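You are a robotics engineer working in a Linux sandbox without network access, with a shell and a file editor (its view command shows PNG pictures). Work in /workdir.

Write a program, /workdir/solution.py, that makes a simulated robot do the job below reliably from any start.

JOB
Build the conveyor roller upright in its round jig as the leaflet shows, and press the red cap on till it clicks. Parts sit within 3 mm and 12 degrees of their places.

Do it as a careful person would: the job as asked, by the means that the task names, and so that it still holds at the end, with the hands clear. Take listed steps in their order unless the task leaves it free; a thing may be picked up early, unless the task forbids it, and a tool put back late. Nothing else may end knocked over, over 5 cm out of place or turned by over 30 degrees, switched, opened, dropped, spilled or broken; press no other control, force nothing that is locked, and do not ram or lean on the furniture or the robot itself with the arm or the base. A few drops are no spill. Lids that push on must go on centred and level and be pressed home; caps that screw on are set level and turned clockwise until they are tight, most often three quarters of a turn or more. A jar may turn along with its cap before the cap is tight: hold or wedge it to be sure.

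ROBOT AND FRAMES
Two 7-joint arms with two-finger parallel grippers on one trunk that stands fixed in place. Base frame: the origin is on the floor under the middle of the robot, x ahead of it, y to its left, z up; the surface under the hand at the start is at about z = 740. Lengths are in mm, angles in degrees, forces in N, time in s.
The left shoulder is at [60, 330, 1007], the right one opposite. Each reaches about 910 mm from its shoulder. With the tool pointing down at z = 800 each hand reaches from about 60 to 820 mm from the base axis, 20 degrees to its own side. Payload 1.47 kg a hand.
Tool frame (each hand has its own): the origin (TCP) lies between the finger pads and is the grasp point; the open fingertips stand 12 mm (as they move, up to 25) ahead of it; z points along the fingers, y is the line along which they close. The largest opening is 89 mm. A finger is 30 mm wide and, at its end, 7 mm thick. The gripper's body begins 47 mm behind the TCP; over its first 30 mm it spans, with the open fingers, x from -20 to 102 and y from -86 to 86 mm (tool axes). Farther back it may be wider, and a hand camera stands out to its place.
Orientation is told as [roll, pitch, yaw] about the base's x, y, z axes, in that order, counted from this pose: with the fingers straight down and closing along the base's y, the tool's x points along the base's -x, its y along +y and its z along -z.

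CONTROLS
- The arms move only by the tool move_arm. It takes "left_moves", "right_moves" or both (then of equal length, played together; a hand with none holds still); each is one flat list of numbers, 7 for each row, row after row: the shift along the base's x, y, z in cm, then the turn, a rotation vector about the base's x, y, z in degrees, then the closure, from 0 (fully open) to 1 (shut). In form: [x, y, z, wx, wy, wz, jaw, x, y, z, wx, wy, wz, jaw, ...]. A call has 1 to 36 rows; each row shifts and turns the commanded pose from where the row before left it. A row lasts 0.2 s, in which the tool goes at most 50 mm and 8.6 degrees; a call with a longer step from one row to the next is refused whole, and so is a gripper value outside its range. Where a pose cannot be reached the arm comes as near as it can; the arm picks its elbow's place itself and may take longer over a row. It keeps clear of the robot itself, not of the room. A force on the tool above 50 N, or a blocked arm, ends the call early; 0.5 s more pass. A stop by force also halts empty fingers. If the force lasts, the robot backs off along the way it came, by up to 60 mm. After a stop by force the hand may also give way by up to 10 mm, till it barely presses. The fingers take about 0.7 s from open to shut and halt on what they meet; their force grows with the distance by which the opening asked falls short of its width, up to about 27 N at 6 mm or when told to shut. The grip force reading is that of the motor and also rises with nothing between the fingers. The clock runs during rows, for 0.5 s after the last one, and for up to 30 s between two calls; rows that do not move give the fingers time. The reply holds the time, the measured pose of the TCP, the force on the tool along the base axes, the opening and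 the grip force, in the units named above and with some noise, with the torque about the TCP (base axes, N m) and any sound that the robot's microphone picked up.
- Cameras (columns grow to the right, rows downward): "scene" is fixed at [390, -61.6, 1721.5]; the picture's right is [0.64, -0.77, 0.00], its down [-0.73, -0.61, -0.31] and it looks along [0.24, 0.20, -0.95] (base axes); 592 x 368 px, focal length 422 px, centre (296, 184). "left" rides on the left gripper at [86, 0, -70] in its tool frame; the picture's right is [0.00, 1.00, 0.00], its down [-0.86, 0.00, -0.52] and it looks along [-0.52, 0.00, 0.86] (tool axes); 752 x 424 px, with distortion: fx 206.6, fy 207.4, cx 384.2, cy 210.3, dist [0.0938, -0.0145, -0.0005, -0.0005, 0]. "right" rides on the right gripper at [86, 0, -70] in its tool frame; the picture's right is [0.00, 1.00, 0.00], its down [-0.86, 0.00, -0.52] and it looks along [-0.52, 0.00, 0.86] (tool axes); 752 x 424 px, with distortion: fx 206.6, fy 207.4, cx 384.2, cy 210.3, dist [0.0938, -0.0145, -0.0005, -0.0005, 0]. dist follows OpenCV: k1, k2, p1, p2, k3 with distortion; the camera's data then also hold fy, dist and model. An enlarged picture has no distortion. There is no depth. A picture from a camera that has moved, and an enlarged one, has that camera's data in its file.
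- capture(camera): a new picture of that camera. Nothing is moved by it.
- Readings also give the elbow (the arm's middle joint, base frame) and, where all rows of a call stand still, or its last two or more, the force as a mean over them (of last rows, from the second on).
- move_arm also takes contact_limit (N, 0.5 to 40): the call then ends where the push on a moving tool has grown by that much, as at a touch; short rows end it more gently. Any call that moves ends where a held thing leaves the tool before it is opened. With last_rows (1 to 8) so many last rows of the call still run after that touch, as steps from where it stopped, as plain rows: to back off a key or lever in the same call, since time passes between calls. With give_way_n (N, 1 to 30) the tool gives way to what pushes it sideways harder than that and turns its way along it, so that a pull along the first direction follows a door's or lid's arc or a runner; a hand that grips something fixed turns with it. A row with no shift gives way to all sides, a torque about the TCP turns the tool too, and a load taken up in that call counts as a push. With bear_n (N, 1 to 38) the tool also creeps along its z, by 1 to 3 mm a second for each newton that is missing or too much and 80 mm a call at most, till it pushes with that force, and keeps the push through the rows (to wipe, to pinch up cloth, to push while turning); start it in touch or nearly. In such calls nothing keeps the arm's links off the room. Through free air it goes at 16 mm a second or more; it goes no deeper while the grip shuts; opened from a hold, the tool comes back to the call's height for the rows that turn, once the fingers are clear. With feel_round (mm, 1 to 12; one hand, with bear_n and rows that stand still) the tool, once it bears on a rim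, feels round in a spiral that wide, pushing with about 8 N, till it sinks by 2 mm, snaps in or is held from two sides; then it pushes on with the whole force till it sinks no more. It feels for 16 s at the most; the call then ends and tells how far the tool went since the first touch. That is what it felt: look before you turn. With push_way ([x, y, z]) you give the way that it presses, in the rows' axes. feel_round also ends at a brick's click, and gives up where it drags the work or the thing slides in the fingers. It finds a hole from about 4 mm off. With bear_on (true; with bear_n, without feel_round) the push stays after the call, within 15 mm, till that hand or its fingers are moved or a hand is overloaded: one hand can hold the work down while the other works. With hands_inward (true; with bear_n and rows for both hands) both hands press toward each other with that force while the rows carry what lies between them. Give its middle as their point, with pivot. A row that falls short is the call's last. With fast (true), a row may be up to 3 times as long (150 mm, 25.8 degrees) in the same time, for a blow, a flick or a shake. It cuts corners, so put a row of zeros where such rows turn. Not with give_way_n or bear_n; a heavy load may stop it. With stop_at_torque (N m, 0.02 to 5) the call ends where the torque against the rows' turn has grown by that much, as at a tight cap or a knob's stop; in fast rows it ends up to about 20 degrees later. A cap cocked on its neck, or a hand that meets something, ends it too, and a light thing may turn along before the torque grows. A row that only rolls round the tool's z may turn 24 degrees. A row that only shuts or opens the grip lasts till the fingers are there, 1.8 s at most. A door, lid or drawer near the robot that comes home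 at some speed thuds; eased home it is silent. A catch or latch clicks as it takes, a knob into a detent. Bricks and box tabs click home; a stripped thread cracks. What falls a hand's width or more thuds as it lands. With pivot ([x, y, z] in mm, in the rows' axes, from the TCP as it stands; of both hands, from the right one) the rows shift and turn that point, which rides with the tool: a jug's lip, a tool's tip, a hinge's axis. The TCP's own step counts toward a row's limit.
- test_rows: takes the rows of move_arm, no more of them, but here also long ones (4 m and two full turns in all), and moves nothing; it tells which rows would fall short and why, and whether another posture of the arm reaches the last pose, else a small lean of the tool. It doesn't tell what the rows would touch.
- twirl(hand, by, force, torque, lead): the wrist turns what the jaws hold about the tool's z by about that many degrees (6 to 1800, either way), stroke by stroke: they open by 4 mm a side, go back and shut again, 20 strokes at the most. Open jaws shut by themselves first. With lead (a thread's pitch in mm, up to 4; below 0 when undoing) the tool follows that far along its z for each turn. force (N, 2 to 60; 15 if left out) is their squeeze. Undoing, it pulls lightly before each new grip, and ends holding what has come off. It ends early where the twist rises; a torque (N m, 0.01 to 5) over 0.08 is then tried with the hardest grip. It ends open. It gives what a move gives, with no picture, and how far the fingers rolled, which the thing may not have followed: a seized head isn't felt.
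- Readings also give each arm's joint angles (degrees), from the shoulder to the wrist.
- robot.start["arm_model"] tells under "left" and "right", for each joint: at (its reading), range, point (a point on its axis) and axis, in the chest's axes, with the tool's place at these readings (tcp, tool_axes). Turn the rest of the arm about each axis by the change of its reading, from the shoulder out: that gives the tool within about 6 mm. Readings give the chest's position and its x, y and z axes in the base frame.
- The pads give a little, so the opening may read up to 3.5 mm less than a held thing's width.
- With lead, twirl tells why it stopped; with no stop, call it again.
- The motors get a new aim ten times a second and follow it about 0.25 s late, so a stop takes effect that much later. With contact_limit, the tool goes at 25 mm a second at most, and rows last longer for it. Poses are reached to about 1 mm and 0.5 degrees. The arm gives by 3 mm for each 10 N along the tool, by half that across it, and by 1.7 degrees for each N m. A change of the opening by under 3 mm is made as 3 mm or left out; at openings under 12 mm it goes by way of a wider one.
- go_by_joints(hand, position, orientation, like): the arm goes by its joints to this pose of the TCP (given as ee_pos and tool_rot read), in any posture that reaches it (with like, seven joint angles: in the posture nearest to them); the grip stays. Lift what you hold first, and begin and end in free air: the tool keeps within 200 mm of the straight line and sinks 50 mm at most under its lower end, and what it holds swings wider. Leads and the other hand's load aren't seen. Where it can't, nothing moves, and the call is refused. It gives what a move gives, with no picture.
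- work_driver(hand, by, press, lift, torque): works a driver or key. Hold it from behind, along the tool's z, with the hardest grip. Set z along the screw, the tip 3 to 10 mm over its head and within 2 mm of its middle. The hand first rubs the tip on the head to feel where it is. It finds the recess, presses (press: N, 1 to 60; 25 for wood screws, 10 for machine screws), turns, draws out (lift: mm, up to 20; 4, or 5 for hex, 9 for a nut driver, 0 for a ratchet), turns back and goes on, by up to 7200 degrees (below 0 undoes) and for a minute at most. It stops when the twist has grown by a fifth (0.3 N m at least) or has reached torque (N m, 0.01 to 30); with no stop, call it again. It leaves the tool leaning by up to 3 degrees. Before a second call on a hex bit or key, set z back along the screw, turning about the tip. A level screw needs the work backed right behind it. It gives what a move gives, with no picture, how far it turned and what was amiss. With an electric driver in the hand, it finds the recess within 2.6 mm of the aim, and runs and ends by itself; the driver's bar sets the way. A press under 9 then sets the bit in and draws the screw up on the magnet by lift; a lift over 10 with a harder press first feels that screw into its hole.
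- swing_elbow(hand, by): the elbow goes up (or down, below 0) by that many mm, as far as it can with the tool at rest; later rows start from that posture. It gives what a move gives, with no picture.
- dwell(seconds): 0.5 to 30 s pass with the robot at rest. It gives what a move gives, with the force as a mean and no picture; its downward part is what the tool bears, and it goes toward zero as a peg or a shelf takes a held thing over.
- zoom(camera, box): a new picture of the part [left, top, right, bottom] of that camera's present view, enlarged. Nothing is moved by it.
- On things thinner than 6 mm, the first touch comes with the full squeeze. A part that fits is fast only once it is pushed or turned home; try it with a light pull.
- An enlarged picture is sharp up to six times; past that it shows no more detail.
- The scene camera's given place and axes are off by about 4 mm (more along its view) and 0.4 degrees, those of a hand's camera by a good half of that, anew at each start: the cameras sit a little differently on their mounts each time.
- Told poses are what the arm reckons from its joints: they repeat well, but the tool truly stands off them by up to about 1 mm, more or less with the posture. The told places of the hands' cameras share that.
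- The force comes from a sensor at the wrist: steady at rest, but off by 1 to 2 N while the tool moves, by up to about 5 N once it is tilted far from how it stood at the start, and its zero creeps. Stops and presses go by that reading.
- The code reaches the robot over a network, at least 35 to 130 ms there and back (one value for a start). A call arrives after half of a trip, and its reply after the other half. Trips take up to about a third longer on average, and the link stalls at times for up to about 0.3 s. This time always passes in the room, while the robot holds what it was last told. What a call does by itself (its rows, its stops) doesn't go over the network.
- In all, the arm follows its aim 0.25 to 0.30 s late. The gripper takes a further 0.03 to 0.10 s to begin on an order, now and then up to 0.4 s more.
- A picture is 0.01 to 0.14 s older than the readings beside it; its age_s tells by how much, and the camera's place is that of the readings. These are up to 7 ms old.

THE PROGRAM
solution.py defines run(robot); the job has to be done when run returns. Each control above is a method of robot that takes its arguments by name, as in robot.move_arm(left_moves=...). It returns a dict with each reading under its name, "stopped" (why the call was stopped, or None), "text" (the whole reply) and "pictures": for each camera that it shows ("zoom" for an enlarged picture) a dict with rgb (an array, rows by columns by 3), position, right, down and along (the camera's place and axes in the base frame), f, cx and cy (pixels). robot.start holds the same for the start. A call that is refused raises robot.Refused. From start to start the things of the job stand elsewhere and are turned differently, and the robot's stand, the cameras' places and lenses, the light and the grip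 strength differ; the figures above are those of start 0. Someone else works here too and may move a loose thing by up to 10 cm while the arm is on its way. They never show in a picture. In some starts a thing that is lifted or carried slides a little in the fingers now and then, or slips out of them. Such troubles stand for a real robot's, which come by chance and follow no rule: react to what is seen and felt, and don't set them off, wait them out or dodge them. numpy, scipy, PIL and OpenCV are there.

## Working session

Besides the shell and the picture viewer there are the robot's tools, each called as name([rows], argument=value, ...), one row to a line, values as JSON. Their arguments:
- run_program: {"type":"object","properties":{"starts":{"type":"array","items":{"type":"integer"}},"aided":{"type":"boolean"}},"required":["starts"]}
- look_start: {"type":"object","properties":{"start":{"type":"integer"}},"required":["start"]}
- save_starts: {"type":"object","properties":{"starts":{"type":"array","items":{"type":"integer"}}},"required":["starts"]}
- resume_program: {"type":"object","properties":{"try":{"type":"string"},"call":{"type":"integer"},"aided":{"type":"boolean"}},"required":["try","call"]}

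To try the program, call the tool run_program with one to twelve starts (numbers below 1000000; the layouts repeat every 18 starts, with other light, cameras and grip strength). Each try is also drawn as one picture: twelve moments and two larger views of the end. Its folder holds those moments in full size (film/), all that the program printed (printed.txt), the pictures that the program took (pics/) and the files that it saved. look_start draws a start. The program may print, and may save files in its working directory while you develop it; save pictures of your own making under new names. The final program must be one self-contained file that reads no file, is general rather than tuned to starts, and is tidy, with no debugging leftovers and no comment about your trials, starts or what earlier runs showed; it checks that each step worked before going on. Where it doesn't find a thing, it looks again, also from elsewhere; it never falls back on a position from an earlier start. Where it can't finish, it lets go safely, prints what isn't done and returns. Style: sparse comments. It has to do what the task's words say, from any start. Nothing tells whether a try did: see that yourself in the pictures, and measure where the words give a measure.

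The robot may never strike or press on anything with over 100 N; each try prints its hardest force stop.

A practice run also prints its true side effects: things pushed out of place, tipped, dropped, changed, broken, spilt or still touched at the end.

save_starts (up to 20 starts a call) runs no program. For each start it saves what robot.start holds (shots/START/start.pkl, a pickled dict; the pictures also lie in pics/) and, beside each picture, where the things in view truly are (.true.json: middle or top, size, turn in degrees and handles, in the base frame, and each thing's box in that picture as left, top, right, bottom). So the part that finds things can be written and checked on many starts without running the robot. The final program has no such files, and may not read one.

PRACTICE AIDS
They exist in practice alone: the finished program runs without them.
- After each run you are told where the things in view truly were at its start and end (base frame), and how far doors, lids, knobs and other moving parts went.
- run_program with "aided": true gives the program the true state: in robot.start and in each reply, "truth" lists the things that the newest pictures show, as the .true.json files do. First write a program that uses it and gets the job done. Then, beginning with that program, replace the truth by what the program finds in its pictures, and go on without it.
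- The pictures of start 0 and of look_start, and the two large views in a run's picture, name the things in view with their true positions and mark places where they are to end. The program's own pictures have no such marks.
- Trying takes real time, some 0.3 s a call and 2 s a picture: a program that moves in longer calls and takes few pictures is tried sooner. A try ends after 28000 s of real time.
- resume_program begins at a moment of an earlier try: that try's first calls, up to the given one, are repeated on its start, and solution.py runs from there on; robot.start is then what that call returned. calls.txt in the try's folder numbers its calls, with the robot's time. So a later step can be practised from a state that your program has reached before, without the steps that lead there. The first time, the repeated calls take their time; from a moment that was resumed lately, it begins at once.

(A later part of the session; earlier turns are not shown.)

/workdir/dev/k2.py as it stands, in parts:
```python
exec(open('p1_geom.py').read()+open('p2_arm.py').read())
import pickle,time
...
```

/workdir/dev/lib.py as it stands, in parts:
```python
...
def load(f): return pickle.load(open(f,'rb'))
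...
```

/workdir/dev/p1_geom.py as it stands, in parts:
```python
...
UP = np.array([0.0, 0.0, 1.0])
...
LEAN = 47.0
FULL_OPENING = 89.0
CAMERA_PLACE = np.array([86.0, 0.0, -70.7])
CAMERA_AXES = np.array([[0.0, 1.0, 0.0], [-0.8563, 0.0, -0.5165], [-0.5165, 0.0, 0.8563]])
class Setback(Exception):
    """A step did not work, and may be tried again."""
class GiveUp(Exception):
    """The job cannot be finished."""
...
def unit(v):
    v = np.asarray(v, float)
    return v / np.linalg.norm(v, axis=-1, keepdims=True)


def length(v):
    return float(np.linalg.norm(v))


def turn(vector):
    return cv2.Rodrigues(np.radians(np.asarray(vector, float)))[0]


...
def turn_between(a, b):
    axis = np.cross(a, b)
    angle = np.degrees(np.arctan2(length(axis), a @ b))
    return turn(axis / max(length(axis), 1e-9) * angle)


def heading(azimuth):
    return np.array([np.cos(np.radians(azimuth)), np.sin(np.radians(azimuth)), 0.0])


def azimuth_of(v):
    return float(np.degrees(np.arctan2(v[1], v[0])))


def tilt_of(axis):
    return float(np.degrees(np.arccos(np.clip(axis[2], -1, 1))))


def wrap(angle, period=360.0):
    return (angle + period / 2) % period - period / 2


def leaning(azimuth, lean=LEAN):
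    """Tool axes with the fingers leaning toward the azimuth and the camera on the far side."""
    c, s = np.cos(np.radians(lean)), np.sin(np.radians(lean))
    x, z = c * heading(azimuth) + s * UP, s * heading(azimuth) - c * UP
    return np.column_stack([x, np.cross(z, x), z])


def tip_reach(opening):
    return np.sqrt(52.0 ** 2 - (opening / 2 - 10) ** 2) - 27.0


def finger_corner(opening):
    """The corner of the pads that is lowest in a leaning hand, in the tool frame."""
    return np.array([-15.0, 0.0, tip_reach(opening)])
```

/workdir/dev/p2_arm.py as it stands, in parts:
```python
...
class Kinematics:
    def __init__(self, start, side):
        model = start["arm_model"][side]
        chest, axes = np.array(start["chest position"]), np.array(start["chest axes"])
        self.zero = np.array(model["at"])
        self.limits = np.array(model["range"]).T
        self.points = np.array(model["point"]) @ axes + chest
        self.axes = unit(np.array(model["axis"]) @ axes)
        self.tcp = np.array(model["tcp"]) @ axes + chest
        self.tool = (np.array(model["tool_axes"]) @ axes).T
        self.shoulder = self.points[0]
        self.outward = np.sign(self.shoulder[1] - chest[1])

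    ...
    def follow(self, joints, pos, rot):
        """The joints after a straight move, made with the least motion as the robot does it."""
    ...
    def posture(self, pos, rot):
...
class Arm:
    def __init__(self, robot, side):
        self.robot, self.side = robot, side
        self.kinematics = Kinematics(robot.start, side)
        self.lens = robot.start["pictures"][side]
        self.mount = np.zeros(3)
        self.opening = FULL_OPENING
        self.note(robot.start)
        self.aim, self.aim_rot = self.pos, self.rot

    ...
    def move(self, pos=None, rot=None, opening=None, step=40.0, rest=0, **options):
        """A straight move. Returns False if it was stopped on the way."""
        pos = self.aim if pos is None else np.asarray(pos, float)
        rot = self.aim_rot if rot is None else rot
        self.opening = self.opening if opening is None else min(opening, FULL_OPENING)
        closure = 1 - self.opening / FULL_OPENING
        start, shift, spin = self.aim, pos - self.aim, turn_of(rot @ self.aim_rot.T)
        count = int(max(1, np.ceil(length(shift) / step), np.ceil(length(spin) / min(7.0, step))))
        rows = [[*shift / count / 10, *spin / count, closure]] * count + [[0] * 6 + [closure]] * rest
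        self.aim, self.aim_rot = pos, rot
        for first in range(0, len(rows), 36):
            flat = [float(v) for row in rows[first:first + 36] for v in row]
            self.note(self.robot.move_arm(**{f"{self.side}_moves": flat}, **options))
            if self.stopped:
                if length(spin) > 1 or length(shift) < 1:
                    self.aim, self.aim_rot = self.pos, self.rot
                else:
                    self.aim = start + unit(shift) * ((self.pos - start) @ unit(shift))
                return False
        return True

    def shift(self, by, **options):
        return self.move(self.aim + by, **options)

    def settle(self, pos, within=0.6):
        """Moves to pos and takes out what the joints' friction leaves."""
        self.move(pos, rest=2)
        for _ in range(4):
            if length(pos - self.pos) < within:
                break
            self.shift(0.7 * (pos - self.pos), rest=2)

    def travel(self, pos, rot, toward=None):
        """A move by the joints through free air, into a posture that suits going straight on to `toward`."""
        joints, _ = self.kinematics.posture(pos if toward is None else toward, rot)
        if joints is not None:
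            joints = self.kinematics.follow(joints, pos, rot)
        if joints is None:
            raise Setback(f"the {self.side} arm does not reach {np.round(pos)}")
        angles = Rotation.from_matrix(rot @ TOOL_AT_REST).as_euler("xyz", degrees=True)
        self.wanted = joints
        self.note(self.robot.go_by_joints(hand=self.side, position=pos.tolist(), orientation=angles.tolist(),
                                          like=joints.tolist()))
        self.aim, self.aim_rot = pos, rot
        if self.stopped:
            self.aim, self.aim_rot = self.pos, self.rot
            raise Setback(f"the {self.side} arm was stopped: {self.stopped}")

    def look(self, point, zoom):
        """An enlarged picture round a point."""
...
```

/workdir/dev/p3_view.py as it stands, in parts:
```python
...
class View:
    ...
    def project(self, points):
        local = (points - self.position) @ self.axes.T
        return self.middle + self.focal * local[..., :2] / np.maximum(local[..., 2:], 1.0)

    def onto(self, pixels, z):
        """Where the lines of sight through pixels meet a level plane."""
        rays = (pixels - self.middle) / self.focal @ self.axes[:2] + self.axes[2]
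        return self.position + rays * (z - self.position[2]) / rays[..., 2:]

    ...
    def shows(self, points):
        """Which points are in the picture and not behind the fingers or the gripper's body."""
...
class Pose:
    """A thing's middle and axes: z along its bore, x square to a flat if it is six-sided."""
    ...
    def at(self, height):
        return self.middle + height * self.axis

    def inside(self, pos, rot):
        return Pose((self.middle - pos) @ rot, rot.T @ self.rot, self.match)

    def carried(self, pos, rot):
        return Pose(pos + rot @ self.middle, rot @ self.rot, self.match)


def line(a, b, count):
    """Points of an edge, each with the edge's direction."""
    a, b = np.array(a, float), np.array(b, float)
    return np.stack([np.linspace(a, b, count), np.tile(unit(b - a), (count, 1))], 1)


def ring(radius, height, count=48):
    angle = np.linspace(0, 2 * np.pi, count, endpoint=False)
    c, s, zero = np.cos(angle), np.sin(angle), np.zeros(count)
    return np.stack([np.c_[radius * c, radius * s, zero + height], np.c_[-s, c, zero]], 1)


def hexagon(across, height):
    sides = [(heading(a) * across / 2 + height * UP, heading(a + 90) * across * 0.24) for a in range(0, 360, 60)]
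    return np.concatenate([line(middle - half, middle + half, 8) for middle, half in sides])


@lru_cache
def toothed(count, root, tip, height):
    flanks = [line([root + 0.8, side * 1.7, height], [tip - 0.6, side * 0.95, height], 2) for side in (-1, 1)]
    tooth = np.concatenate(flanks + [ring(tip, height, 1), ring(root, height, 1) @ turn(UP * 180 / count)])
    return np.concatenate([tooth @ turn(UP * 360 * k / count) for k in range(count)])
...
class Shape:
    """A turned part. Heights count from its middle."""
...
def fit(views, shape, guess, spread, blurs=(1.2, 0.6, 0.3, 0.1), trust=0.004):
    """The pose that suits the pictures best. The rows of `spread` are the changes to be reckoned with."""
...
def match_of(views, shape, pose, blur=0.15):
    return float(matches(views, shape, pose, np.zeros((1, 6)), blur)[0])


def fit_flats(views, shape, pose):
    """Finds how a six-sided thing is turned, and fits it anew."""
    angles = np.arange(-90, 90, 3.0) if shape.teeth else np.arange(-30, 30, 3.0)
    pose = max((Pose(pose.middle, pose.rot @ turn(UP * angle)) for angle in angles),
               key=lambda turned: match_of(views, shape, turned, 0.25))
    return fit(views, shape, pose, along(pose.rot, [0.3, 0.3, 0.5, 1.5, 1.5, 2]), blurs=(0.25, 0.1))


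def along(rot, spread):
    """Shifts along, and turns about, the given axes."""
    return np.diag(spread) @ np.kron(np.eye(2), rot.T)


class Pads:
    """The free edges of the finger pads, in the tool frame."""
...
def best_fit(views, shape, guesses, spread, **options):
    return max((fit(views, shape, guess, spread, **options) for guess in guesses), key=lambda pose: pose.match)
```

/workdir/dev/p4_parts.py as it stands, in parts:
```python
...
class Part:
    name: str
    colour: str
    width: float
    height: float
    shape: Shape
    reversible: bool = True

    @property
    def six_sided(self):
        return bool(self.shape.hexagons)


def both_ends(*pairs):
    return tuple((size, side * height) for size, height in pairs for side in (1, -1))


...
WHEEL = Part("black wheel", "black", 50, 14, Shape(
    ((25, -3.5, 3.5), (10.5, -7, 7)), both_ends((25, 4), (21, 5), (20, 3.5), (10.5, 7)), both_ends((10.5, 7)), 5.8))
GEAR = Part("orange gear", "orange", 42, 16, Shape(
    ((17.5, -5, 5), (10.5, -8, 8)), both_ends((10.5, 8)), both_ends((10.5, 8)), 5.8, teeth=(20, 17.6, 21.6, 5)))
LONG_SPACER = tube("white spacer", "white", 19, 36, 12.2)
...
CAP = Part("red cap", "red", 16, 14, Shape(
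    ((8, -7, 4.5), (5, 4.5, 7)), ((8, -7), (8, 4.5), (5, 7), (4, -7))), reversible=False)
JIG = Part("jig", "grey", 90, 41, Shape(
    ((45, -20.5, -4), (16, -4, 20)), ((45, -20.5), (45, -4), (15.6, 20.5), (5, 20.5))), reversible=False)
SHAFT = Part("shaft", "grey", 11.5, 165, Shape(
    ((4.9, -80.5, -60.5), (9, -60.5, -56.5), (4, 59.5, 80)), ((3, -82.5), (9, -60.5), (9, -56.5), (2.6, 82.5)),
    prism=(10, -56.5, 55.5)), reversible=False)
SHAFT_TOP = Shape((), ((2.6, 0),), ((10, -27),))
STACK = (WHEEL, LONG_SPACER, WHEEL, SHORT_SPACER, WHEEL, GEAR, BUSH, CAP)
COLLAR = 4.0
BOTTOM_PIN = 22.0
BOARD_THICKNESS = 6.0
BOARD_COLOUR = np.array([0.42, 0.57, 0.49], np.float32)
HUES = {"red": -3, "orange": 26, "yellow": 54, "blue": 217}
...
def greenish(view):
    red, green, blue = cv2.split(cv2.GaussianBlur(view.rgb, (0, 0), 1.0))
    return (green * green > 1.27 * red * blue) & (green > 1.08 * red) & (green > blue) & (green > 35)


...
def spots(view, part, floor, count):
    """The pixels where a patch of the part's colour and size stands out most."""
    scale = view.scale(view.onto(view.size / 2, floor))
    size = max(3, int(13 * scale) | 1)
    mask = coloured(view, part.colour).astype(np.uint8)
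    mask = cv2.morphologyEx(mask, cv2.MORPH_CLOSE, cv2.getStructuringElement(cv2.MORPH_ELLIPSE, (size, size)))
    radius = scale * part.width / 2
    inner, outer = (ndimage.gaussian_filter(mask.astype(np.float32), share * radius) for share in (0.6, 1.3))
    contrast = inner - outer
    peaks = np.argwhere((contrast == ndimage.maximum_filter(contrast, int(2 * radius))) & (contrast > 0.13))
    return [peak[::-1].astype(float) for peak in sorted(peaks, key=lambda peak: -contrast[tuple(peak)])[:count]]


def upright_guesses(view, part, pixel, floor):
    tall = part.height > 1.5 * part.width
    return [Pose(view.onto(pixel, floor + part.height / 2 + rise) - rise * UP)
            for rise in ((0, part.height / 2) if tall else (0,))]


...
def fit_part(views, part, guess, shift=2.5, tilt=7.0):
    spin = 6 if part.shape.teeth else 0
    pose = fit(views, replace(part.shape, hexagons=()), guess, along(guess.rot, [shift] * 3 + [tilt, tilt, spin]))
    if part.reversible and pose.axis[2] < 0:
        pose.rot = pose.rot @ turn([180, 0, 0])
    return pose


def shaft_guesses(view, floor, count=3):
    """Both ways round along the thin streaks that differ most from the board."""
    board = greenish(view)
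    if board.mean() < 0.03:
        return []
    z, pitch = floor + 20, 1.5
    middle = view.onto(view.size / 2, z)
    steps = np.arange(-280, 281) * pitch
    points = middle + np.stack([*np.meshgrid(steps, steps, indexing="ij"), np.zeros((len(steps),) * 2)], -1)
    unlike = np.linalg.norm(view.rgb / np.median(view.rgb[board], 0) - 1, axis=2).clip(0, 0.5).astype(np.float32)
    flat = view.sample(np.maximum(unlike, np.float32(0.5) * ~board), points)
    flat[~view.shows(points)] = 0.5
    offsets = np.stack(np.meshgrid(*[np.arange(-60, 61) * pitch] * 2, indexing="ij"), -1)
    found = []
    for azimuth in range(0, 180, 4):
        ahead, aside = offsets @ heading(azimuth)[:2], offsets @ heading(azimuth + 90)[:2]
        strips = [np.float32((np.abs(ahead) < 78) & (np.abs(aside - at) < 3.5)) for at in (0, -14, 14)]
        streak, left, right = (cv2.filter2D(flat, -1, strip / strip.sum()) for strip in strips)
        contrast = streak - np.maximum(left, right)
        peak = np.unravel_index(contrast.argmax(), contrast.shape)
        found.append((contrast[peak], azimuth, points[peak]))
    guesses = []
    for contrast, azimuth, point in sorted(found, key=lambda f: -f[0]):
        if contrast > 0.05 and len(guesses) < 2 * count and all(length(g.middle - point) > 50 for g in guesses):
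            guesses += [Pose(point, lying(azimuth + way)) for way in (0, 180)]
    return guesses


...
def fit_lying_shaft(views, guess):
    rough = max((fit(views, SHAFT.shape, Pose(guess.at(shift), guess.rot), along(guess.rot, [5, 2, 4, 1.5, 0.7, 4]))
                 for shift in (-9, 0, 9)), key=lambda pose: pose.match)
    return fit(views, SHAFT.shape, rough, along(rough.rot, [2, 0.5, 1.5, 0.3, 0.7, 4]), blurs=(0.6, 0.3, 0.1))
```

```bash
cd /workdir/dev; python3 - <<'E'
s=open('p3_view.py').read()
s=s.replace('''def ring(radius, height, count=48):
    angle =''','''@lru_cache
def ring(radius, height, count=None):
    count = count or int(np.clip(6 * radius, 24, 60))
    angle =''')
s=s.replace("def hexagon(","@lru_cache\ndef hexagon(")
open('p3_view.py','w').write(s)

s=open('p2_arm.py').read()
s=s.replace('''        self.outward = np.sign''','''        self.hand_length = length(self.tcp - self.points[5])
        self.outward = np.sign''')
s=s.replace("        self.wanted = joints\n","")
s=s.replace('''        self.opening = FULL_OPENING
        self.note''','''        self.opening = FULL_OPENING
        self.parked = False
        self.note''')
s=s.replace('''        self.aim, self.aim_rot = pos, rot
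        if self.stopped:
            self.aim, self.aim_rot = self.pos, self.rot
            raise''','''        self.aim, self.aim_rot, self.parked = pos, rot, False
        if self.stopped:
            self.aim, self.aim_rot = self.pos, self.rot
            raise''')
s=s.replace('''    def shift(self, by, **options):''','''    def go(self, pos=None, rot=None, **options):
        """A straight move that is meant to touch nothing."""
        if not self.move(pos, rot, **options):
            raise Setback(f"the {self.side} hand was stopped: {self.stopped}")

    def shift(self, by, **options):''')
s=s.replace('''    def settle(self, pos, within=0.6):
        """Moves to pos and takes out what the joints' friction leaves."""
        self.move(pos, rest=2)
        for _ in range(4):
            if length(pos - self.pos) < within:
                break
            self.shift(0.7 * (pos - self.pos), rest=2)
''','''    def settle(self, pos, rot=None, within=0.5):
        """Moves to pos and takes out what the joints' friction leaves."""
        self.go(pos, rot, step=20, rest=2)
        for _ in range(4):
            if length((pos - self.pos)[:2]) < within:
                break
            self.go(self.aim + 0.7 * (pos - self.pos), rest=2)
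''')
open('p2_arm.py','w').write(s)

s=open('p4_parts.py').read()
s=s.replace('''    reversible: bool = True
''','''    reversible: bool = True
    sure: float = 0.6       # a match that leaves no doubt
''')
s=s.replace("both_ends((10.5, 7)), 5.8))","both_ends((10.5, 7)), 5.8),\n    sure=0.52)")
s=s.replace("teeth=(20, 17.6, 21.6, 5)))","teeth=(20, 17.6, 21.6, 5)),\n    sure=0.34)")
s=s.replace("prism=(10, -56.5, 55.5)), reversible=False)","prism=(10, -56.5, 55.5)), reversible=False, sure=0.42)")
s=s.replace("SHAFT_TOP = Shape((), ((2.6, 0),), ((10, -27),))\n","")
s=s.replace("BOTTOM_PIN = 22.0\n","BOTTOM_PIN = 22.0\nTOP_PIN = 27.0\n")
s=s.replace('''    return [peak[::-1].astype(float) for peak in sorted(peaks, key=lambda peak: -contrast[tuple(peak)])[:count]]
''','''    found = [(float(contrast[row, column]), np.array([column, row], float)) for row, column in peaks]
    return sorted(found, key=lambda spot: -spot[0])[:count]
''').replace("stands out most.","stands out most, each with its contrast.")
s=s.replace('''        pose.rot = pose.rot @ turn([180, 0, 0])
    return pose
''','''        pose.rot = pose.rot @ turn([180, 0, 0])
    return fit_flats(views, part.shape, pose) if part.six_sided else pose


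def recognise(view, part, pixels, floor):
    """The part's pose at one of the pixels, the first that leaves no doubt or else the likeliest."""
    best = None
    for guesses in (upright_guesses, other_guesses):
        for pixel in pixels:
            poses = [fit_part([view], part, guess) for guess in guesses(view, part, pixel, floor)]
            best = max(poses + ([best] if best else []), key=lambda pose: pose.match)
            if best.match > part.sure:
                return best
    return best if best and best.match > 0.65 * part.sure else None
''')
s=s.replace("z, pitch = floor + 20, 1.5","z, pitch = floor + 20, 2.0").replace("np.arange(-280, 281) * pitch","np.arange(-200, 201) * pitch").replace("np.arange(-60, 61) * pitch","np.arange(-42, 43) * pitch").replace("range(0, 180, 4):\n        ahead","range(0, 180, 5):\n        ahead")
s+='''

def shaft_top(free):
    """The shape of as much of the standing shaft as sticks out, with heights counted from its tip."""
    pin = ((4, -min(free, 23), -2.5),)
    if free < TOP_PIN + 5:
        return Shape(pin, ((2.6, 0),))
    return Shape(pin, ((2.6, 0),), ((10, -TOP_PIN),), prism=(10, -min(free, 55), -TOP_PIN))
'''
open('p4_parts.py','w').write(s)
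E
cat > p5_bench.py <<'E'


# ---------------------------------------------------------------- the bench

class Bench:
    """What is known of the board and the things on it."""

    def __init__(self):
        self.top = 746.0
        self.low = self.high = None
        self.jig = self.tip = None
        self.posts = []
        self.loose = []
        self.mistaken = []
        self.built = []

    @property
    def middle(self):
        return np.r_[(self.low + self.high) / 2, self.top]

    @property
    def boss(self):
        return self.jig.at(JIG.height / 2)

    @property
    def seat(self):
        """The height at which the next part comes to rest."""
        return self.boss[2] + COLLAR + sum(part.height for part in self.built[1:])

    @property
    def jig_shape(self):
        return JIG.shape if len(self.built) < 2 else replace(JIG.shape, rings=JIG.shape.rings[:2])

    def off_board(self, points):
        return np.maximum(self.low - points[..., :2], points[..., :2] - self.high).max(-1)

    def floor(self, points):
        return self.top - BOARD_THICKNESS * (self.off_board(points) > 2.5)

    def on_shaft(self, z):
        foot = self.boss - BOTTOM_PIN / 2 * UP
        return foot + (self.tip.middle - foot) * (z - foot[2]) / (self.tip.middle[2] - foot[2])

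    def columns(self, without=None, built=None):
        """All obstacles as upright columns: x, y, radius and top."""
        built = self.built if built is None else built
        boss = self.boss
        columns = [[*boss[:2], 45, boss[2] - 23], [*boss[:2], 16, boss[2]]] + self.posts
        if built:
            columns.append([*boss[:2], 7, boss[2] + SHAFT.height - BOTTOM_PIN + 2])
            tops = boss[2] + COLLAR + np.cumsum([part.height for part in built[1:]])
            columns += [[*boss[:2], part.width / 2, top] for part, top in zip(built[1:], tops)]
        for part, pose in self.loose:
            if pose is without:
                continue
            if part is SHAFT:
                columns += [[*pose.at(h)[:2], 9, pose.middle[2] + 9] for h in range(-80, 81, 10)]
            else:
                across, upright = length(pose.axis[:2]), abs(pose.axis[2])
                columns.append([*pose.middle[:2], np.hypot(part.width, across * part.height) / 2,
                                pose.middle[2] + (upright * part.height + across * part.width) / 2])
        return np.array(columns)

    def find_board(self, views):
        points = []
        for view in views:
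            labels, count = ndimage.label(ndimage.binary_opening(greenish(view), iterations=3))
            if count:
                pixels = np.argwhere(labels == 1 + np.bincount(labels.ravel())[1:].argmax())[::5, ::-1]
                points.append(view.onto(pixels.astype(float), self.top)[:, :2])
        if not points:
            raise Setback("the board is not in sight")
        self.low, self.high = np.percentile(np.concatenate(points), [0.05, 99.95], axis=0)
        if np.prod(self.high - self.low) < 1e5:
            raise Setback("too little of the board is in sight")

    def find_jig(self, views):
        found = []
        for view in views:
            for contrast, pixel in spots(view, JIG, self.top, 4):
                guess = Pose(view.onto(pixel, self.top + 15) + 5.5 * UP)
                ray = unit(guess.middle - view.position)
                spread = [[5, 0, 0, 0, 0, 0], [0, 5, 0, 0, 0, 0], [*ray * (1 if self.jig else 12), 0, 0, 0]]
                pose = fit([view], self.jig_shape, guess, spread, blurs=(3, 1.5, 0.7, 0.3))
                if pose.match > 0.35 and self.off_board(pose.middle) < 30:
                    found.append((pose.match + contrast, pose))
        if not found:
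            raise Setback("the jig is not in sight")
        return max(found, key=lambda f: f[0])[1]

    def hidden_by_stack(self, view, pixel):
        """Whether the pixel shows the jig or what stands in it."""
        columns = self.columns()[:2 + len(self.posts) + len(self.built)]
        return any(length(view.onto(pixel, z)[:2] - (x, y)) < radius + 3
                   for x, y, radius, top in columns for z in np.arange(top, self.top, -8.0))

    def candidates(self, view, part):
        """The pixels at which a loose part of this kind may be, each with its contrast."""
        if part.colour in HUES:
            return spots(view, part, self.top, 4)
        return [(contrast, pixel) for contrast, pixel in spots(view, part, self.top, 14)
                if not self.hidden_by_stack(view, pixel) and view.onto(pixel, self.top + 7)[0] > self.low[0] - 45
                and view.shows(view.onto(pixel, self.top)[None])[0]][:9]

    def sightings(self, view, part):
        if part is SHAFT:
            poses = [fit_lying_shaft([view], guess) for guess in shaft_guesses(view, self.top)]
            return [(pose.match, pose) for pose in poses if pose.match > 0.15]
        found = []
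        for contrast, pixel in self.candidates(view, part):
            shape = replace(part.shape, hexagons=())
            pose = best_fit([view], shape, upright_guesses(view, part, pixel, self.top), [3, 3, 1, 3, 3, 0])
            if part.colour in HUES or pose.match + contrast > 0.55:
                found.append((pose.match + contrast, pose))
        return found

    def take_stock(self, views):
        """Lists the loose parts anew, the likeliest sightings of each kind."""
        wanted = [SHAFT, *STACK][len(self.built):]
        self.loose = []
        for part in dict.fromkeys(wanted):
            def likelihood(sighting):
                merit, pose = sighting
                doubts = sum(kind is part and length((at - pose.middle)[:2]) < 20 for kind, at in self.mistaken)
                return merit * 0.4 ** (doubts + (self.off_board(pose.middle) > 35))
            kept = []
            for _, pose in sorted((s for view in views for s in self.sightings(view, part)), key=likelihood)[::-1]:
                if len(kept) < wanted.count(part) and all(length(pose.middle - k.middle) > 30 for k in kept):
                    kept.append(pose)
            self.loose += [(part, pose) for pose in kept]

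    def replace(self, old, part=None, new=None):
        self.loose = [entry for entry in self.loose if entry[1] is not old] + ([(part, new)] if new else [])

    def free_places(self):
        """Places on the board with room round them, the roomiest and most central first."""
        places = np.array([[x, y, self.top] for x in np.arange(self.low[0] + 45, self.high[0] - 40, 25)
                           for y in np.arange(self.low[1] + 60, self.high[1] - 55, 25)])
        columns = self.columns()
        room = (np.linalg.norm(places[:, None, :2] - columns[:, :2], axis=2) - columns[:, 2]).min(1)
        merit = np.minimum(room, 75) - 0.08 * np.linalg.norm(places - self.middle + [50, 0, 0], axis=1)
        return [places[k] for k in np.argsort(-merit) if room[k] > 38]


# ---------------------------------------------------------------- planning

@lru_cache
def hand_points(opening):
    """The hand as balls in the tool frame: x, y, z and radius."""
    half, tip = opening / 2, tip_reach(opening)
    boxes = [([-21, 0, -100], [29, 51, -46]), ([-38, 0, -150], [38, 51, -100]), ([-56, 0, -120], [-33, 25, -80]),
             ([-15, half, tip - 40], [15, half + 7, tip]), ([-10, half + 7, tip - 56], [10, half + 16, tip - 9]),
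             ([-15, half, -75], [15, half * 0.75 + 50, tip - 50])]
    points = [np.stack(np.meshgrid(*[np.linspace(a, b, 2 + int((b - a) / 8)) for a, b in zip(low, high)]), -1)
              for low, high in boxes]
    camera = [(75, -76), (95, -64), (110, -87), (90, -99)]
    points += [line([a[0], y, a[1]], [b[0], y, b[1]], 6)[:, 0] for a, b in zip(camera, camera[1:] + camera[:1])
               for y in (0, 6, 13)]
    points = np.concatenate([p.reshape(-1, 3) for p in points])
    points = np.concatenate([points, points * [1, -1, 1]])
    return np.r_[np.c_[points, np.zeros(len(points))], [[0, 0, z, 50] for z in range(-180, -261, -20)]]


def park_pose(arm):
    return np.array([350.0, 290.0 * arm.kinematics.outward, 1100.0]), leaning(0, 33)


def upright_hold(held, azimuth):
    """Tool axes, turned to the azimuth, with which the held part stands upright."""
    rot = leaning(azimuth)
    return turn_between(rot @ held.axis, UP) @ rot


@dataclass
class Reach:
    arm: Arm
    pos: np.ndarray
    rot: np.ndarray
    opening: float
    cost: float

    def holding(self, pose):
        """The pose that a part has in the tool frame once the pads have squared it up."""
        held = pose.inside(self.pos, self.rot)
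        return Pose(held.middle * [1, 0, 1], turn_between(held.axis, unit(held.axis * [1, 0, 1])) @ held.rot)


class Planner:
    def __init__(self, bench):
        self.bench = bench

    def balls(self, arm, pos, rot, opening):
        hand = hand_points(round(opening))
        wrist = pos - arm.kinematics.hand_length * rot[:, 2]
        forearm = wrist + np.arange(20, 161, 20)[:, None] * unit(arm.kinematics.shoulder - wrist)
        return np.r_[pos + hand[:, :3] @ rot.T, forearm], np.r_[hand[:, 3], np.full(len(forearm), 50)]

    def floor_gap(self, arm, pos, rot, opening):
        points, radii = self.balls(arm, pos, rot, opening)
        return (points[:, 2] - radii - self.bench.floor(points)).min()

    def gap(self, arm, pos, rot, opening, columns):
        points, radii = self.balls(arm, pos, rot, opening)
        low = points[:, 2] - radii < columns[:, 3].max() + 15
        points, radii = points[low, None], radii[low, None]
        aside = np.hypot(points[..., 0] - columns[:, 0], points[..., 1] - columns[:, 1]) - columns[:, 2] - 2
        return (np.maximum(aside, points[..., 2] - columns[:, 3]) - radii).min(initial=15)

    def strain(self, arm, pos, rot):
        """How awkward a pose is for the arm; infinite if it is out of reach."""
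        body = arm.kinematics
        wrist = pos - body.hand_length * rot[:, 2]
        stretch, out = length(wrist - body.shoulder), body.outward * (wrist - body.shoulder)[1]
        idle = park_pose(arm)[0] * [1, -1, 1]
        if not 175 < stretch < 638 or out > 50 or length((wrist - idle)[:2]) < 150:
            return np.inf
        ahead = np.cross(rot[:, 1], UP) * np.sign(np.cross(rot[:, 1], UP) @ rot[:, 2])
        twist = abs(wrap(azimuth_of(ahead) - azimuth_of(wrist - body.shoulder)))
        return np.inf if twist > 115 else twist + max(stretch - 590, 0) + 0.15 * max(-out - 330, 0) + max(out, 0)

    def over(self, arm, pos, rot, hang=0.0):
        """Where the hand can come in and leave above pos. `hang` is how far a held thing reaches below the TCP."""
        clear = max(self.bench.columns()[:, 3].max() + 52, self.bench.top + 150) if self.bench.jig else pos[2]
        high = np.r_[pos[:2], max(pos[2], clear + max(hang, 28))]
        wrist = high - arm.kinematics.hand_length * rot[:, 2] - arm.kinematics.shoulder
        excess = length(wrist[:2]) - np.sqrt(max(625 ** 2 - wrist[2] ** 2, 0))
        return high - max(excess, 0) * unit(wrist * [1, 1, 0])

    def confirmed(self, options):
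        """The cheapest option that the arm's joints allow."""
        for reach in sorted((o for o in options if o.cost < np.inf), key=lambda o: o.cost)[:12]:
            body = reach.arm.kinematics
            joints, _ = body.posture(reach.pos, reach.rot)
            if joints is not None and body.follow(joints, self.over(reach.arm, reach.pos, reach.rot), reach.rot) is not None:
                return reach
        return None

    def reach(self, arm, pos, rot, opening, columns, cost=0.0):
        """A pose that the hand comes down to from above, with what it costs."""
        cost += self.strain(arm, pos, rot)
        if cost < np.inf:
            way = np.linspace(pos + HOVER * UP, self.over(arm, pos, rot), 4)
            gap = min(self.gap(arm, at, rot, opening, columns) for at in (pos, *way[1:3]))
            cost += 5 * max(10 - gap, 0) if gap > 1 else np.inf
        return Reach(arm, pos, rot, opening, cost)

    def pinches(self, arm, part, pose, columns):
        """Grips on a standing part, with the pads' low corners at its foot."""
        for azimuth in range(-130, 131, 10):
            rot = leaning(azimuth)
            pos = pose.at(CORNER_RISE - part.height / 2) - rot @ finger_corner(part.width - 1.5)
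            if self.strain(arm, pos, rot) < np.inf:
                lift = max(0, *(1.5 - self.floor_gap(arm, pos, rot, part.width + extra) for extra in (-1.5, 12)))
                if lift < 7:
                    cost = 8 * lift + 300 * abs(pose.axis @ rot[:, 1])
                    yield self.reach(arm, pos + lift * UP, rot, part.width + 12, columns, cost)

    def side_grips(self, arm, part, pose, columns):
        """Grips on a lying part from which it can be stood up."""
        room = pose.middle[2] - self.bench.floor(pose.middle) - 1.5
        for way in (1, -1) if part.reversible else (1,):
            for lean in (-22, -12, -4):
                rot = leaning(azimuth_of(way * pose.axis), lean)
                depth = min(10, (room + 15 * np.sin(np.radians(lean))) / np.cos(np.radians(lean)))
                pos = pose.at(-2.5 * (part is SHAFT)) - (tip_reach(part.width) - depth) * rot[:, 2]
                if depth > 2:
                    yield self.reach(arm, pos, rot, part.width + 14, columns, 2 * lean + 44 + 10 * max(5 - depth, 0))

    def grips(self, arms, part, pose, built=None):
        columns = self.bench.columns(pose, built)
        ways = self.pinches if tilt_of(pose.axis) < 45 else self.side_grips
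        return [reach for arm in arms for reach in ways(arm, part, pose, columns) if reach.cost < np.inf]

    def ways_on(self, arm, part, held):
        """Poses at which the hand can let go of the part at its place in the stack."""
        bench = self.bench
        columns, azimuths = bench.columns(), np.arange(-130, 131, 10.0)
        if part is SHAFT:
            seated, travel, drops = bench.boss + (SHAFT.height / 2 - BOTTOM_PIN) * UP, BOTTOM_PIN, (0,)
        else:
            seated = np.r_[bench.boss[:2], bench.seat + part.height / 2]
            travel = bench.tip.middle[2] - bench.seat
            drops = np.arange(0, np.clip(travel - TOP_PIN - 12, 1, 26), 2)
            if part.six_sided:
                first = azimuth_of(bench.tip.rot[:, 0]) - azimuth_of(upright_hold(held, 0) @ held.rot[:, 0])
                azimuths = wrap(first + np.arange(0, 360, 60))
        for azimuth in azimuths:
            rot = upright_hold(held, azimuth)
            pos = seated - rot @ held.middle
            cost = max(self.strain(arm, pos + rise * UP, rot) for rise in (0, travel + 15))
            for drop in drops if cost < np.inf else ():
                if self.gap(arm, pos + drop * UP, rot, part.width - 1.5, columns) > 0.8:
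                    yield Reach(arm, pos + drop * UP, rot, part.width + 14, cost + drop)
                    break

    def straight_plan(self, arms, part, pose):
        """A grip from which the same hand can put the part in its place."""
        if part is not SHAFT and tilt_of(pose.axis) > 5:
            return None
        options = []
        for arm in arms:
            onward = None
            for grip in sorted(self.grips([arm], part, pose), key=lambda reach: reach.cost)[:8]:
                if onward is None or part.six_sided or part is SHAFT:
                    onward = min((way.cost for way in self.ways_on(arm, part, grip.holding(pose))), default=np.inf)
                options.append(replace(grip, cost=grip.cost + onward))
        return self.confirmed(options)

    def plan(self, arms, part, pose):
        grip = self.straight_plan(arms, part, pose) or self.confirmed(self.grips(arms, part, pose))
        if grip is None:
            raise Setback(f"no hand can get at the {part.name}")
        return grip

    def way_down(self, arm, arms, part, held):
        """A pose at which the hand can stand the part on a free place, from where it can go into the stack."""
        columns = self.bench.columns()
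        for place in self.bench.free_places()[:60]:
            standing = Pose(place + part.height / 2 * UP)
            takers = [other for other in arms if any(self.ways_on(other, part, NOMINAL_HOLD(part)))]
            if min((grip.cost for grip in self.grips(takers, part, standing, [SHAFT, *STACK])), default=np.inf) > 45:
                continue
            options = []
            for azimuth in range(-130, 131, 10):
                rot = upright_hold(held, azimuth)
                pos = standing.middle - rot @ held.middle
                lift = max(0, 1.0 - self.floor_gap(arm, pos, rot, part.width))
                options.append(self.reach(arm, pos + lift * UP, rot, part.width + 14, columns))
            way = self.confirmed([option for option in options if option.cost < 70])
            if way:
                return way
        raise Setback(f"there is no free place for the {part.name}")
E
python3 - <<'E'
s=open('/workdir/dev/p5_bench.py').read()
s=s.replace('''        columns = self.bench.columns()
        for place in self.bench.free_places()[:60]:
            standing = Pose(place + part.height / 2 * UP)
            takers = [other for other in arms if any(self.ways_on(other, part, NOMINAL_HOLD(part)))]
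''','''        columns = self.bench.columns()
        takers = [other for other in arms if self.serves_stack(other)] or arms
        for place in self.bench.free_places()[:60]:
            standing = Pose(place + part.height / 2 * UP)
''')
s=s.replace('''    def way_down(''','''    def serves_stack(self, arm):
        """Whether the arm can work at the top of the stack from a wide enough range of sides."""
        top = self.bench.boss + 160 * UP
        return sum(self.strain(arm, top - rot @ finger_corner(30), rot) < np.inf
                   for rot in map(leaning, range(-130, 131, 10))) > 6

    def way_down(''')
s=s.replace("def replace(self, old","def update(self, old")
open('/workdir/dev/p5_bench.py','w').write(s)
s=open('/workdir/dev/p1_geom.py').read()
s=s.replace("FULL_OPENING = 89.0\n","CORNER_RISE = 2.0\nHOVER = 50.0\nFULL_OPENING = 89.0\n")
open('/workdir/dev/p1_geom.py','w').write(s)
E
cat > p6_job.py <<'E'


# ---------------------------------------------------------------- the job

class Job:
    def __init__(self, robot):
        self.arms = [Arm(robot, side) for side in ("left", "right")]
        self.bench = Bench()
        self.planner = Planner(self.bench)
        self.load = None
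        self.surveys = 0

    # ---- getting about

    def hang(self, rot):
        """How far the held part reaches below the TCP."""
        if not self.load:
            return 0.0
        _, part, held = self.load
        return -(rot @ held.middle)[2] + (abs((rot @ held.axis)[2]) * part.height + part.width) / 2

    def rise(self, arm):
        high = self.planner.over(arm, arm.aim, arm.aim_rot, self.hang(arm.aim_rot))
        if high[2] > arm.aim[2] + 1:
            arm.go(arm.aim + min(HOVER, high[2] - arm.aim[2]) * UP, step=15)
            arm.go(high, step=30)

    def park(self, arm):
        if not arm.parked:
            self.rise(arm)
            arm.travel(*park_pose(arm))
            arm.parked = True

    def come_over(self, arm, pos, rot):
        for other in self.arms:
            if other is not arm:
                self.park(other)
        self.rise(arm)
        arm.travel(self.planner.over(arm, pos, rot, self.hang(rot)), rot, toward=pos)

    def look_from(self, arm, eye, rot, point, zoom):
        pos = eye - rot @ CAMERA_PLACE
        self.come_over(arm, pos, rot)
        arm.go(opening=FULL_OPENING, rest=2)
        return arm.look(point, zoom)

    # ---- looking

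    def get_ready(self):
        for arm in self.arms:
            self.park(arm)
            arm.go(opening=FULL_OPENING, rest=1)
        self.bench.find_board([arm.look(np.array([600.0, 0.0, self.bench.top]), 1.1) for arm in self.arms])
        for arm in self.arms:
            self.calibrate(arm)
        self.survey()

    def calibrate(self, arm):
        """Finds where the hand's camera truly sits, by the fingers' outline against the board."""
        for ahead, aside in ((-20, 170), (20, 90), (-10, 230), (30, 30)):
            arm.mount = np.zeros(3)
            rot = leaning(0)
            eye = self.bench.middle + [ahead, aside * arm.kinematics.outward, 340]
            view = self.look_from(arm, eye, rot, eye - rot @ (CAMERA_PLACE - [0, 0, 5]), 2.6)
            (pos, rot, opening), view.hand = view.hand, None
            guesses = [Pose(pos + deeper * view.axes[2] + lower * view.axes[1], rot)
                       for deeper in (-7, 0, 7) for lower in (-5, 0, 5)]
            pads = best_fit([view], Pads(opening), guesses, [2, 2, 2, 0, 0, 0], blurs=(1, 0.5, 0.2), trust=0.001)
            if pads.match > 0.68:
                arm.mount = (pos - pads.middle) @ rot
                return
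        raise Setback(f"the {arm.side} camera does not see its fingers well")

    def survey(self):
        """Looks over the whole board, each time from somewhere else."""
        bench = self.bench
        ahead, aside, height = ((-110, 170, 450), (-40, 110, 420), (-130, 250, 470), (-70, 210, 380))[self.surveys % 4]
        self.surveys += 1
        views = []
        for arm in self.arms:
            side = arm.kinematics.outward
            eye = bench.middle + [ahead, aside * side, height]
            views.append(self.look_from(arm, eye, leaning(0, 30), bench.middle + [-15, 170 * side, 0], height / 250))
        jig = bench.find_jig(views)
        if bench.jig is None or length((jig.middle - bench.jig.middle)[:2]) > 5:
            bench.jig = jig
            self.measure_jig(self.look_at_stack())
            bench.top = bench.jig.middle[2] - JIG.height / 2
        bench.find_board(views)
        bench.take_stock(views)

    def look_at_stack(self):
        bench = self.bench
        back, height = (100, 335) if bench.built else (30, 230)
        options = []
        for arm in self.arms:
            azimuth = azimuth_of(bench.boss - arm.kinematics.shoulder)
            eye, rot = bench.boss - back * heading(azimuth) + height * UP, leaning(azimuth)
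            options.append((self.planner.strain(arm, eye - rot @ CAMERA_PLACE, rot) + 40 * arm.parked, eye, rot, arm))
        _, eye, rot, arm = min(options, key=lambda option: option[0])
        return self.look_from(arm, eye, rot, bench.boss + (65 if bench.built else -10) * UP, 4)

    def measure_jig(self, view, depth=4.0):
        bench = self.bench
        jig = fit([view], bench.jig_shape, bench.jig, [3, 3, depth, 0, 0, 0])
        if jig.match < 0.35:
            raise Setback("the jig is not where it was")
        if bench.tip:
            bench.tip = Pose(bench.tip.middle + jig.middle - bench.jig.middle, bench.tip.rot)
        bench.jig = jig

    def measure_tip(self, view, spread=2.0, free=None):
        bench = self.bench
        z = bench.boss[2] + SHAFT.height - BOTTOM_PIN
        shape = shaft_top(free or z - bench.seat)
        guess = Pose(np.r_[bench.tip.middle[:2], z], bench.tip.rot)
        tip = fit([view], replace(shape, hexagons=(), prism=()), guess, [spread, spread, 0, 0, 0, 0],
                  blurs=(0.6, 0.3, 0.1))
        if shape.hexagons:
            turned = [Pose(tip.middle, tip.rot @ turn(UP * angle)) for angle in range(-30, 30, 3)]
            tip = max(turned, key=lambda pose: match_of([view], shape, pose, 0.2))
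            tip = fit([view], shape, tip, [0.2, 0.2, 0.3, 0, 0, 2], blurs=(0.2, 0.1))
        if tip.match < 0.15:
            raise Setback("the shaft's tip is not where it was")
        bench.tip = tip

    def inspect(self, part):
        """The part's pose if it is in the jig or on the shaft."""
        bench = self.bench
        view = self.look_at_stack()
        self.measure_jig(view, 0)
        if part is SHAFT:
            guess = Pose(bench.boss + (SHAFT.height / 2 - BOTTOM_PIN) * UP)
            turned = [Pose(guess.middle, turn(UP * angle)) for angle in range(0, 60, 15)]
            swings = [[*np.cross(np.radians(axis), 70 * UP), *axis] for axis in np.eye(3)[:2]]
            pose = best_fit([view], SHAFT.shape, turned, swings + [[0, 0, 1, 0, 0, 0], [0, 0, 0, 0, 0, 6]])
            if pose.match < 0.2:
                return None
            bench.tip = Pose(pose.at(SHAFT.height / 2), turn(UP * azimuth_of(pose.rot[:, 0])))
            return pose
        shape = replace(part.shape, hexagons=(), teeth=())
        places = [Pose(bench.on_shaft(z + part.height / 2)) for z in np.arange(bench.seat - 2, bench.tip.middle[2] + 2)]
        guesses = sorted(places, key=lambda pose: -match_of([view], shape, pose, 1.0))[:9:4] + [places[2]]
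        pose = max((fit_part([view], part, guess, 1.5, 1.5) for guess in guesses), key=lambda pose: pose.match)
        astray = length(pose.middle - bench.on_shaft(pose.middle[2]))
        return pose if pose.match > 0.6 * part.sure and astray < 5 else None

    def locate(self, arm, part, expected):
        """Finds the part from high above, near where it was seen last."""
        bench = self.bench
        arm.go(opening=FULL_OPENING, rest=2)
        view = arm.look(expected.middle, 2.6 if part is SHAFT else 3)
        if part is SHAFT:
            guesses = [expected, Pose(expected.middle, expected.rot @ turn([180, 0, 0]))]
            pose = max((fit_lying_shaft([view], guess) for guess in guesses), key=lambda pose: pose.match)
            pose = pose if pose.match > 0.3 else None
        else:
            pixels = [pixel for _, pixel in bench.candidates(view, part)]
            pixels.sort(key=lambda pixel: length(pixel - view.project(expected.middle)))
            pose = recognise(view, part, pixels[:4], bench.top)
        if pose is None:
            bench.mistaken.append((part, expected.middle))
            raise Setback(f"the {part.name} is not where it was seen")
        return pose

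    def refine(self, arm, part, pose):
        """The part's pose from close above."""
        if part is SHAFT:
            pose = fit_lying_shaft([arm.look(pose.middle, 2.4)], pose)
        else:
            view = arm.look(pose.middle, 4)
            pose = fit_part([view], part, pose, 1.5, 3)
            floor = self.bench.top - BOARD_THICKNESS * (pose.middle[2] - part.height / 2 < self.bench.top - 3)
            if tilt_of(pose.axis) < 4 and abs(pose.middle[2] - part.height / 2 - floor) < 3:
                level = turn_between(pose.axis, UP) @ pose.rot
                guess = Pose(view.onto(view.project(pose.middle), floor + part.height / 2), level)
                pose = Pose(fit([view], part.shape, guess, [0.5, 0.5, 0, 0, 0, 0], blurs=(0.3, 0.1)).middle,
                            level, pose.match)
        if pose.match < 0.65 * part.sure:
            raise Setback(f"the {part.name} is no longer under the hand")
        return pose

    def look_in_hand(self):
        """Measures how the part sits between the fingers. Returns the picture."""
        arm, part, held = self.load
        if abs(arm.width - part.width + 1) > 4:
            raise Setback(f"the {part.name} is not between the fingers")
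        view = arm.look(arm.pos + arm.rot @ held.at(35 if part is SHAFT else 0), 1.3 if part is SHAFT else
                        4 if part.width > 30 else 6)
        pos, rot, _ = view.hand
        if part is SHAFT:
            pose = fit([view], part.shape, held.carried(pos, rot), along(rot, [1, 0.2, 1, 0.2, 1, 0.2]),
                       blurs=(0.6, 0.3, 0.1), trust=0.01)
        else:
            pose = fit_part([view], part, held.carried(pos, rot), 1.5, 3)
            if pose.match < part.sure:
                guesses = [Pose(held.middle + rot.T @ (sunk * UP), turn([0, pitch, 0]) @ held.rot).carried(pos, rot)
                           for pitch in (-25, -10, 10, 25) for sunk in (0, -6)]
                pose = max([pose] + [fit_part([view], part, guess) for guess in guesses], key=lambda p: p.match)
            if pose.match < 0.6 * part.sure:
                raise Setback(f"the {part.name} sits badly between the fingers")
        self.load = arm, part, pose.inside(pos, rot)
        return view

    # ---- picking up and putting down

    def pick(self, part, pose, on_shaft=False):
        bench, planner = self.bench, self.planner
        grip = planner.plan(self.arms, part, pose)
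        arm = grip.arm
        self.come_over(arm, grip.pos, grip.rot)
        if not on_shaft:
            expected, pose = pose, self.locate(arm, part, pose)
            bench.update(expected, part, pose)
            first, grip = grip, planner.plan(self.arms, part, pose)
            arm = grip.arm
            if arm is not first.arm or length(grip.pos - first.pos) > 10 or length(grip.rot - first.rot) > 0.01:
                self.come_over(arm, grip.pos, grip.rot)
        arm.go(opening=FULL_OPENING)
        arm.go(grip.pos + HOVER * UP, grip.rot, step=30, rest=2)
        expected, pose = pose, self.refine(arm, part, pose)
        bench.update(expected)
        pos = grip.pos + pose.middle - expected.middle
        if part is SHAFT:
            grip.rot = turn(UP * (azimuth_of(pose.axis) - azimuth_of(expected.axis))) @ grip.rot
            bench.posts = bench.posts or [[*pose.at(h)[:2], 13, pose.middle[2] + 1] for h in (-37.5, 32.5)]
        grip.pos = pos + max(0, 1.2 - planner.floor_gap(arm, pos, grip.rot, part.width - 1.5)) * UP
        arm.go(opening=grip.opening)
        arm.settle(grip.pos + HOVER * UP, grip.rot, 0.8)
        self.feel_down(arm, grip.pos[2] + 8 - grip.pos[2] - HOVER, 4)
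        if arm.stopped or not self.feel_down(arm, -8, 1.5):
            if arm.pos[2] > grip.pos[2] + 3:
                raise Setback(f"the fingers met something beside the {part.name}")
            arm.go(arm.aim + 2.5 * UP)
        arm.go(rest=2)
        grip.pos, grip.rot = arm.pos, arm.rot
        arm.move(opening=0, rest=2)
        if abs(arm.width - part.width + 1) > 4:
            raise Setback(f"the fingers missed the {part.name}")
        self.load = arm, part, grip.holding(pose)
        arm.go(arm.aim + HOVER * UP, step=10, rest=2)
        self.look_in_hand()

    def feel_down(self, arm, by, step, force=4):
        """Lowers the hand. Returns False if it met something."""
        return arm.shift(by * UP, step=step, contact_limit=force)

    def let_go(self, opening):
        arm, self.load = self.load[0], None
        arm.go(opening=opening, rest=1)

    def put_aside(self):
        arm, part, held = self.load
        way = self.planner.way_down(arm, self.arms, part, held)
        self.come_over(arm, way.pos, way.rot)
        arm.go(way.pos + HOVER * UP, step=30)
        arm.go(way.pos + 12 * UP, step=15)
        self.feel_down(arm, -14, 1)
        self.let_go(way.opening)
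        pose = Pose(held.carried(arm.pos, arm.rot).middle * [1, 1, 0] + (self.bench.top + part.height / 2) * UP,
                    arm.rot @ held.rot)
        self.bench.update(None, part, pose)
        self.rise(arm)
        return pose

    def fetch(self, part):
        """Ends with the part held so that it can go into the stack, after standing it elsewhere if need be."""
        poses = [pose for kind, pose in self.bench.loose if kind is part]
        if not poses:
            raise Setback(f"the {part.name} is not in sight")
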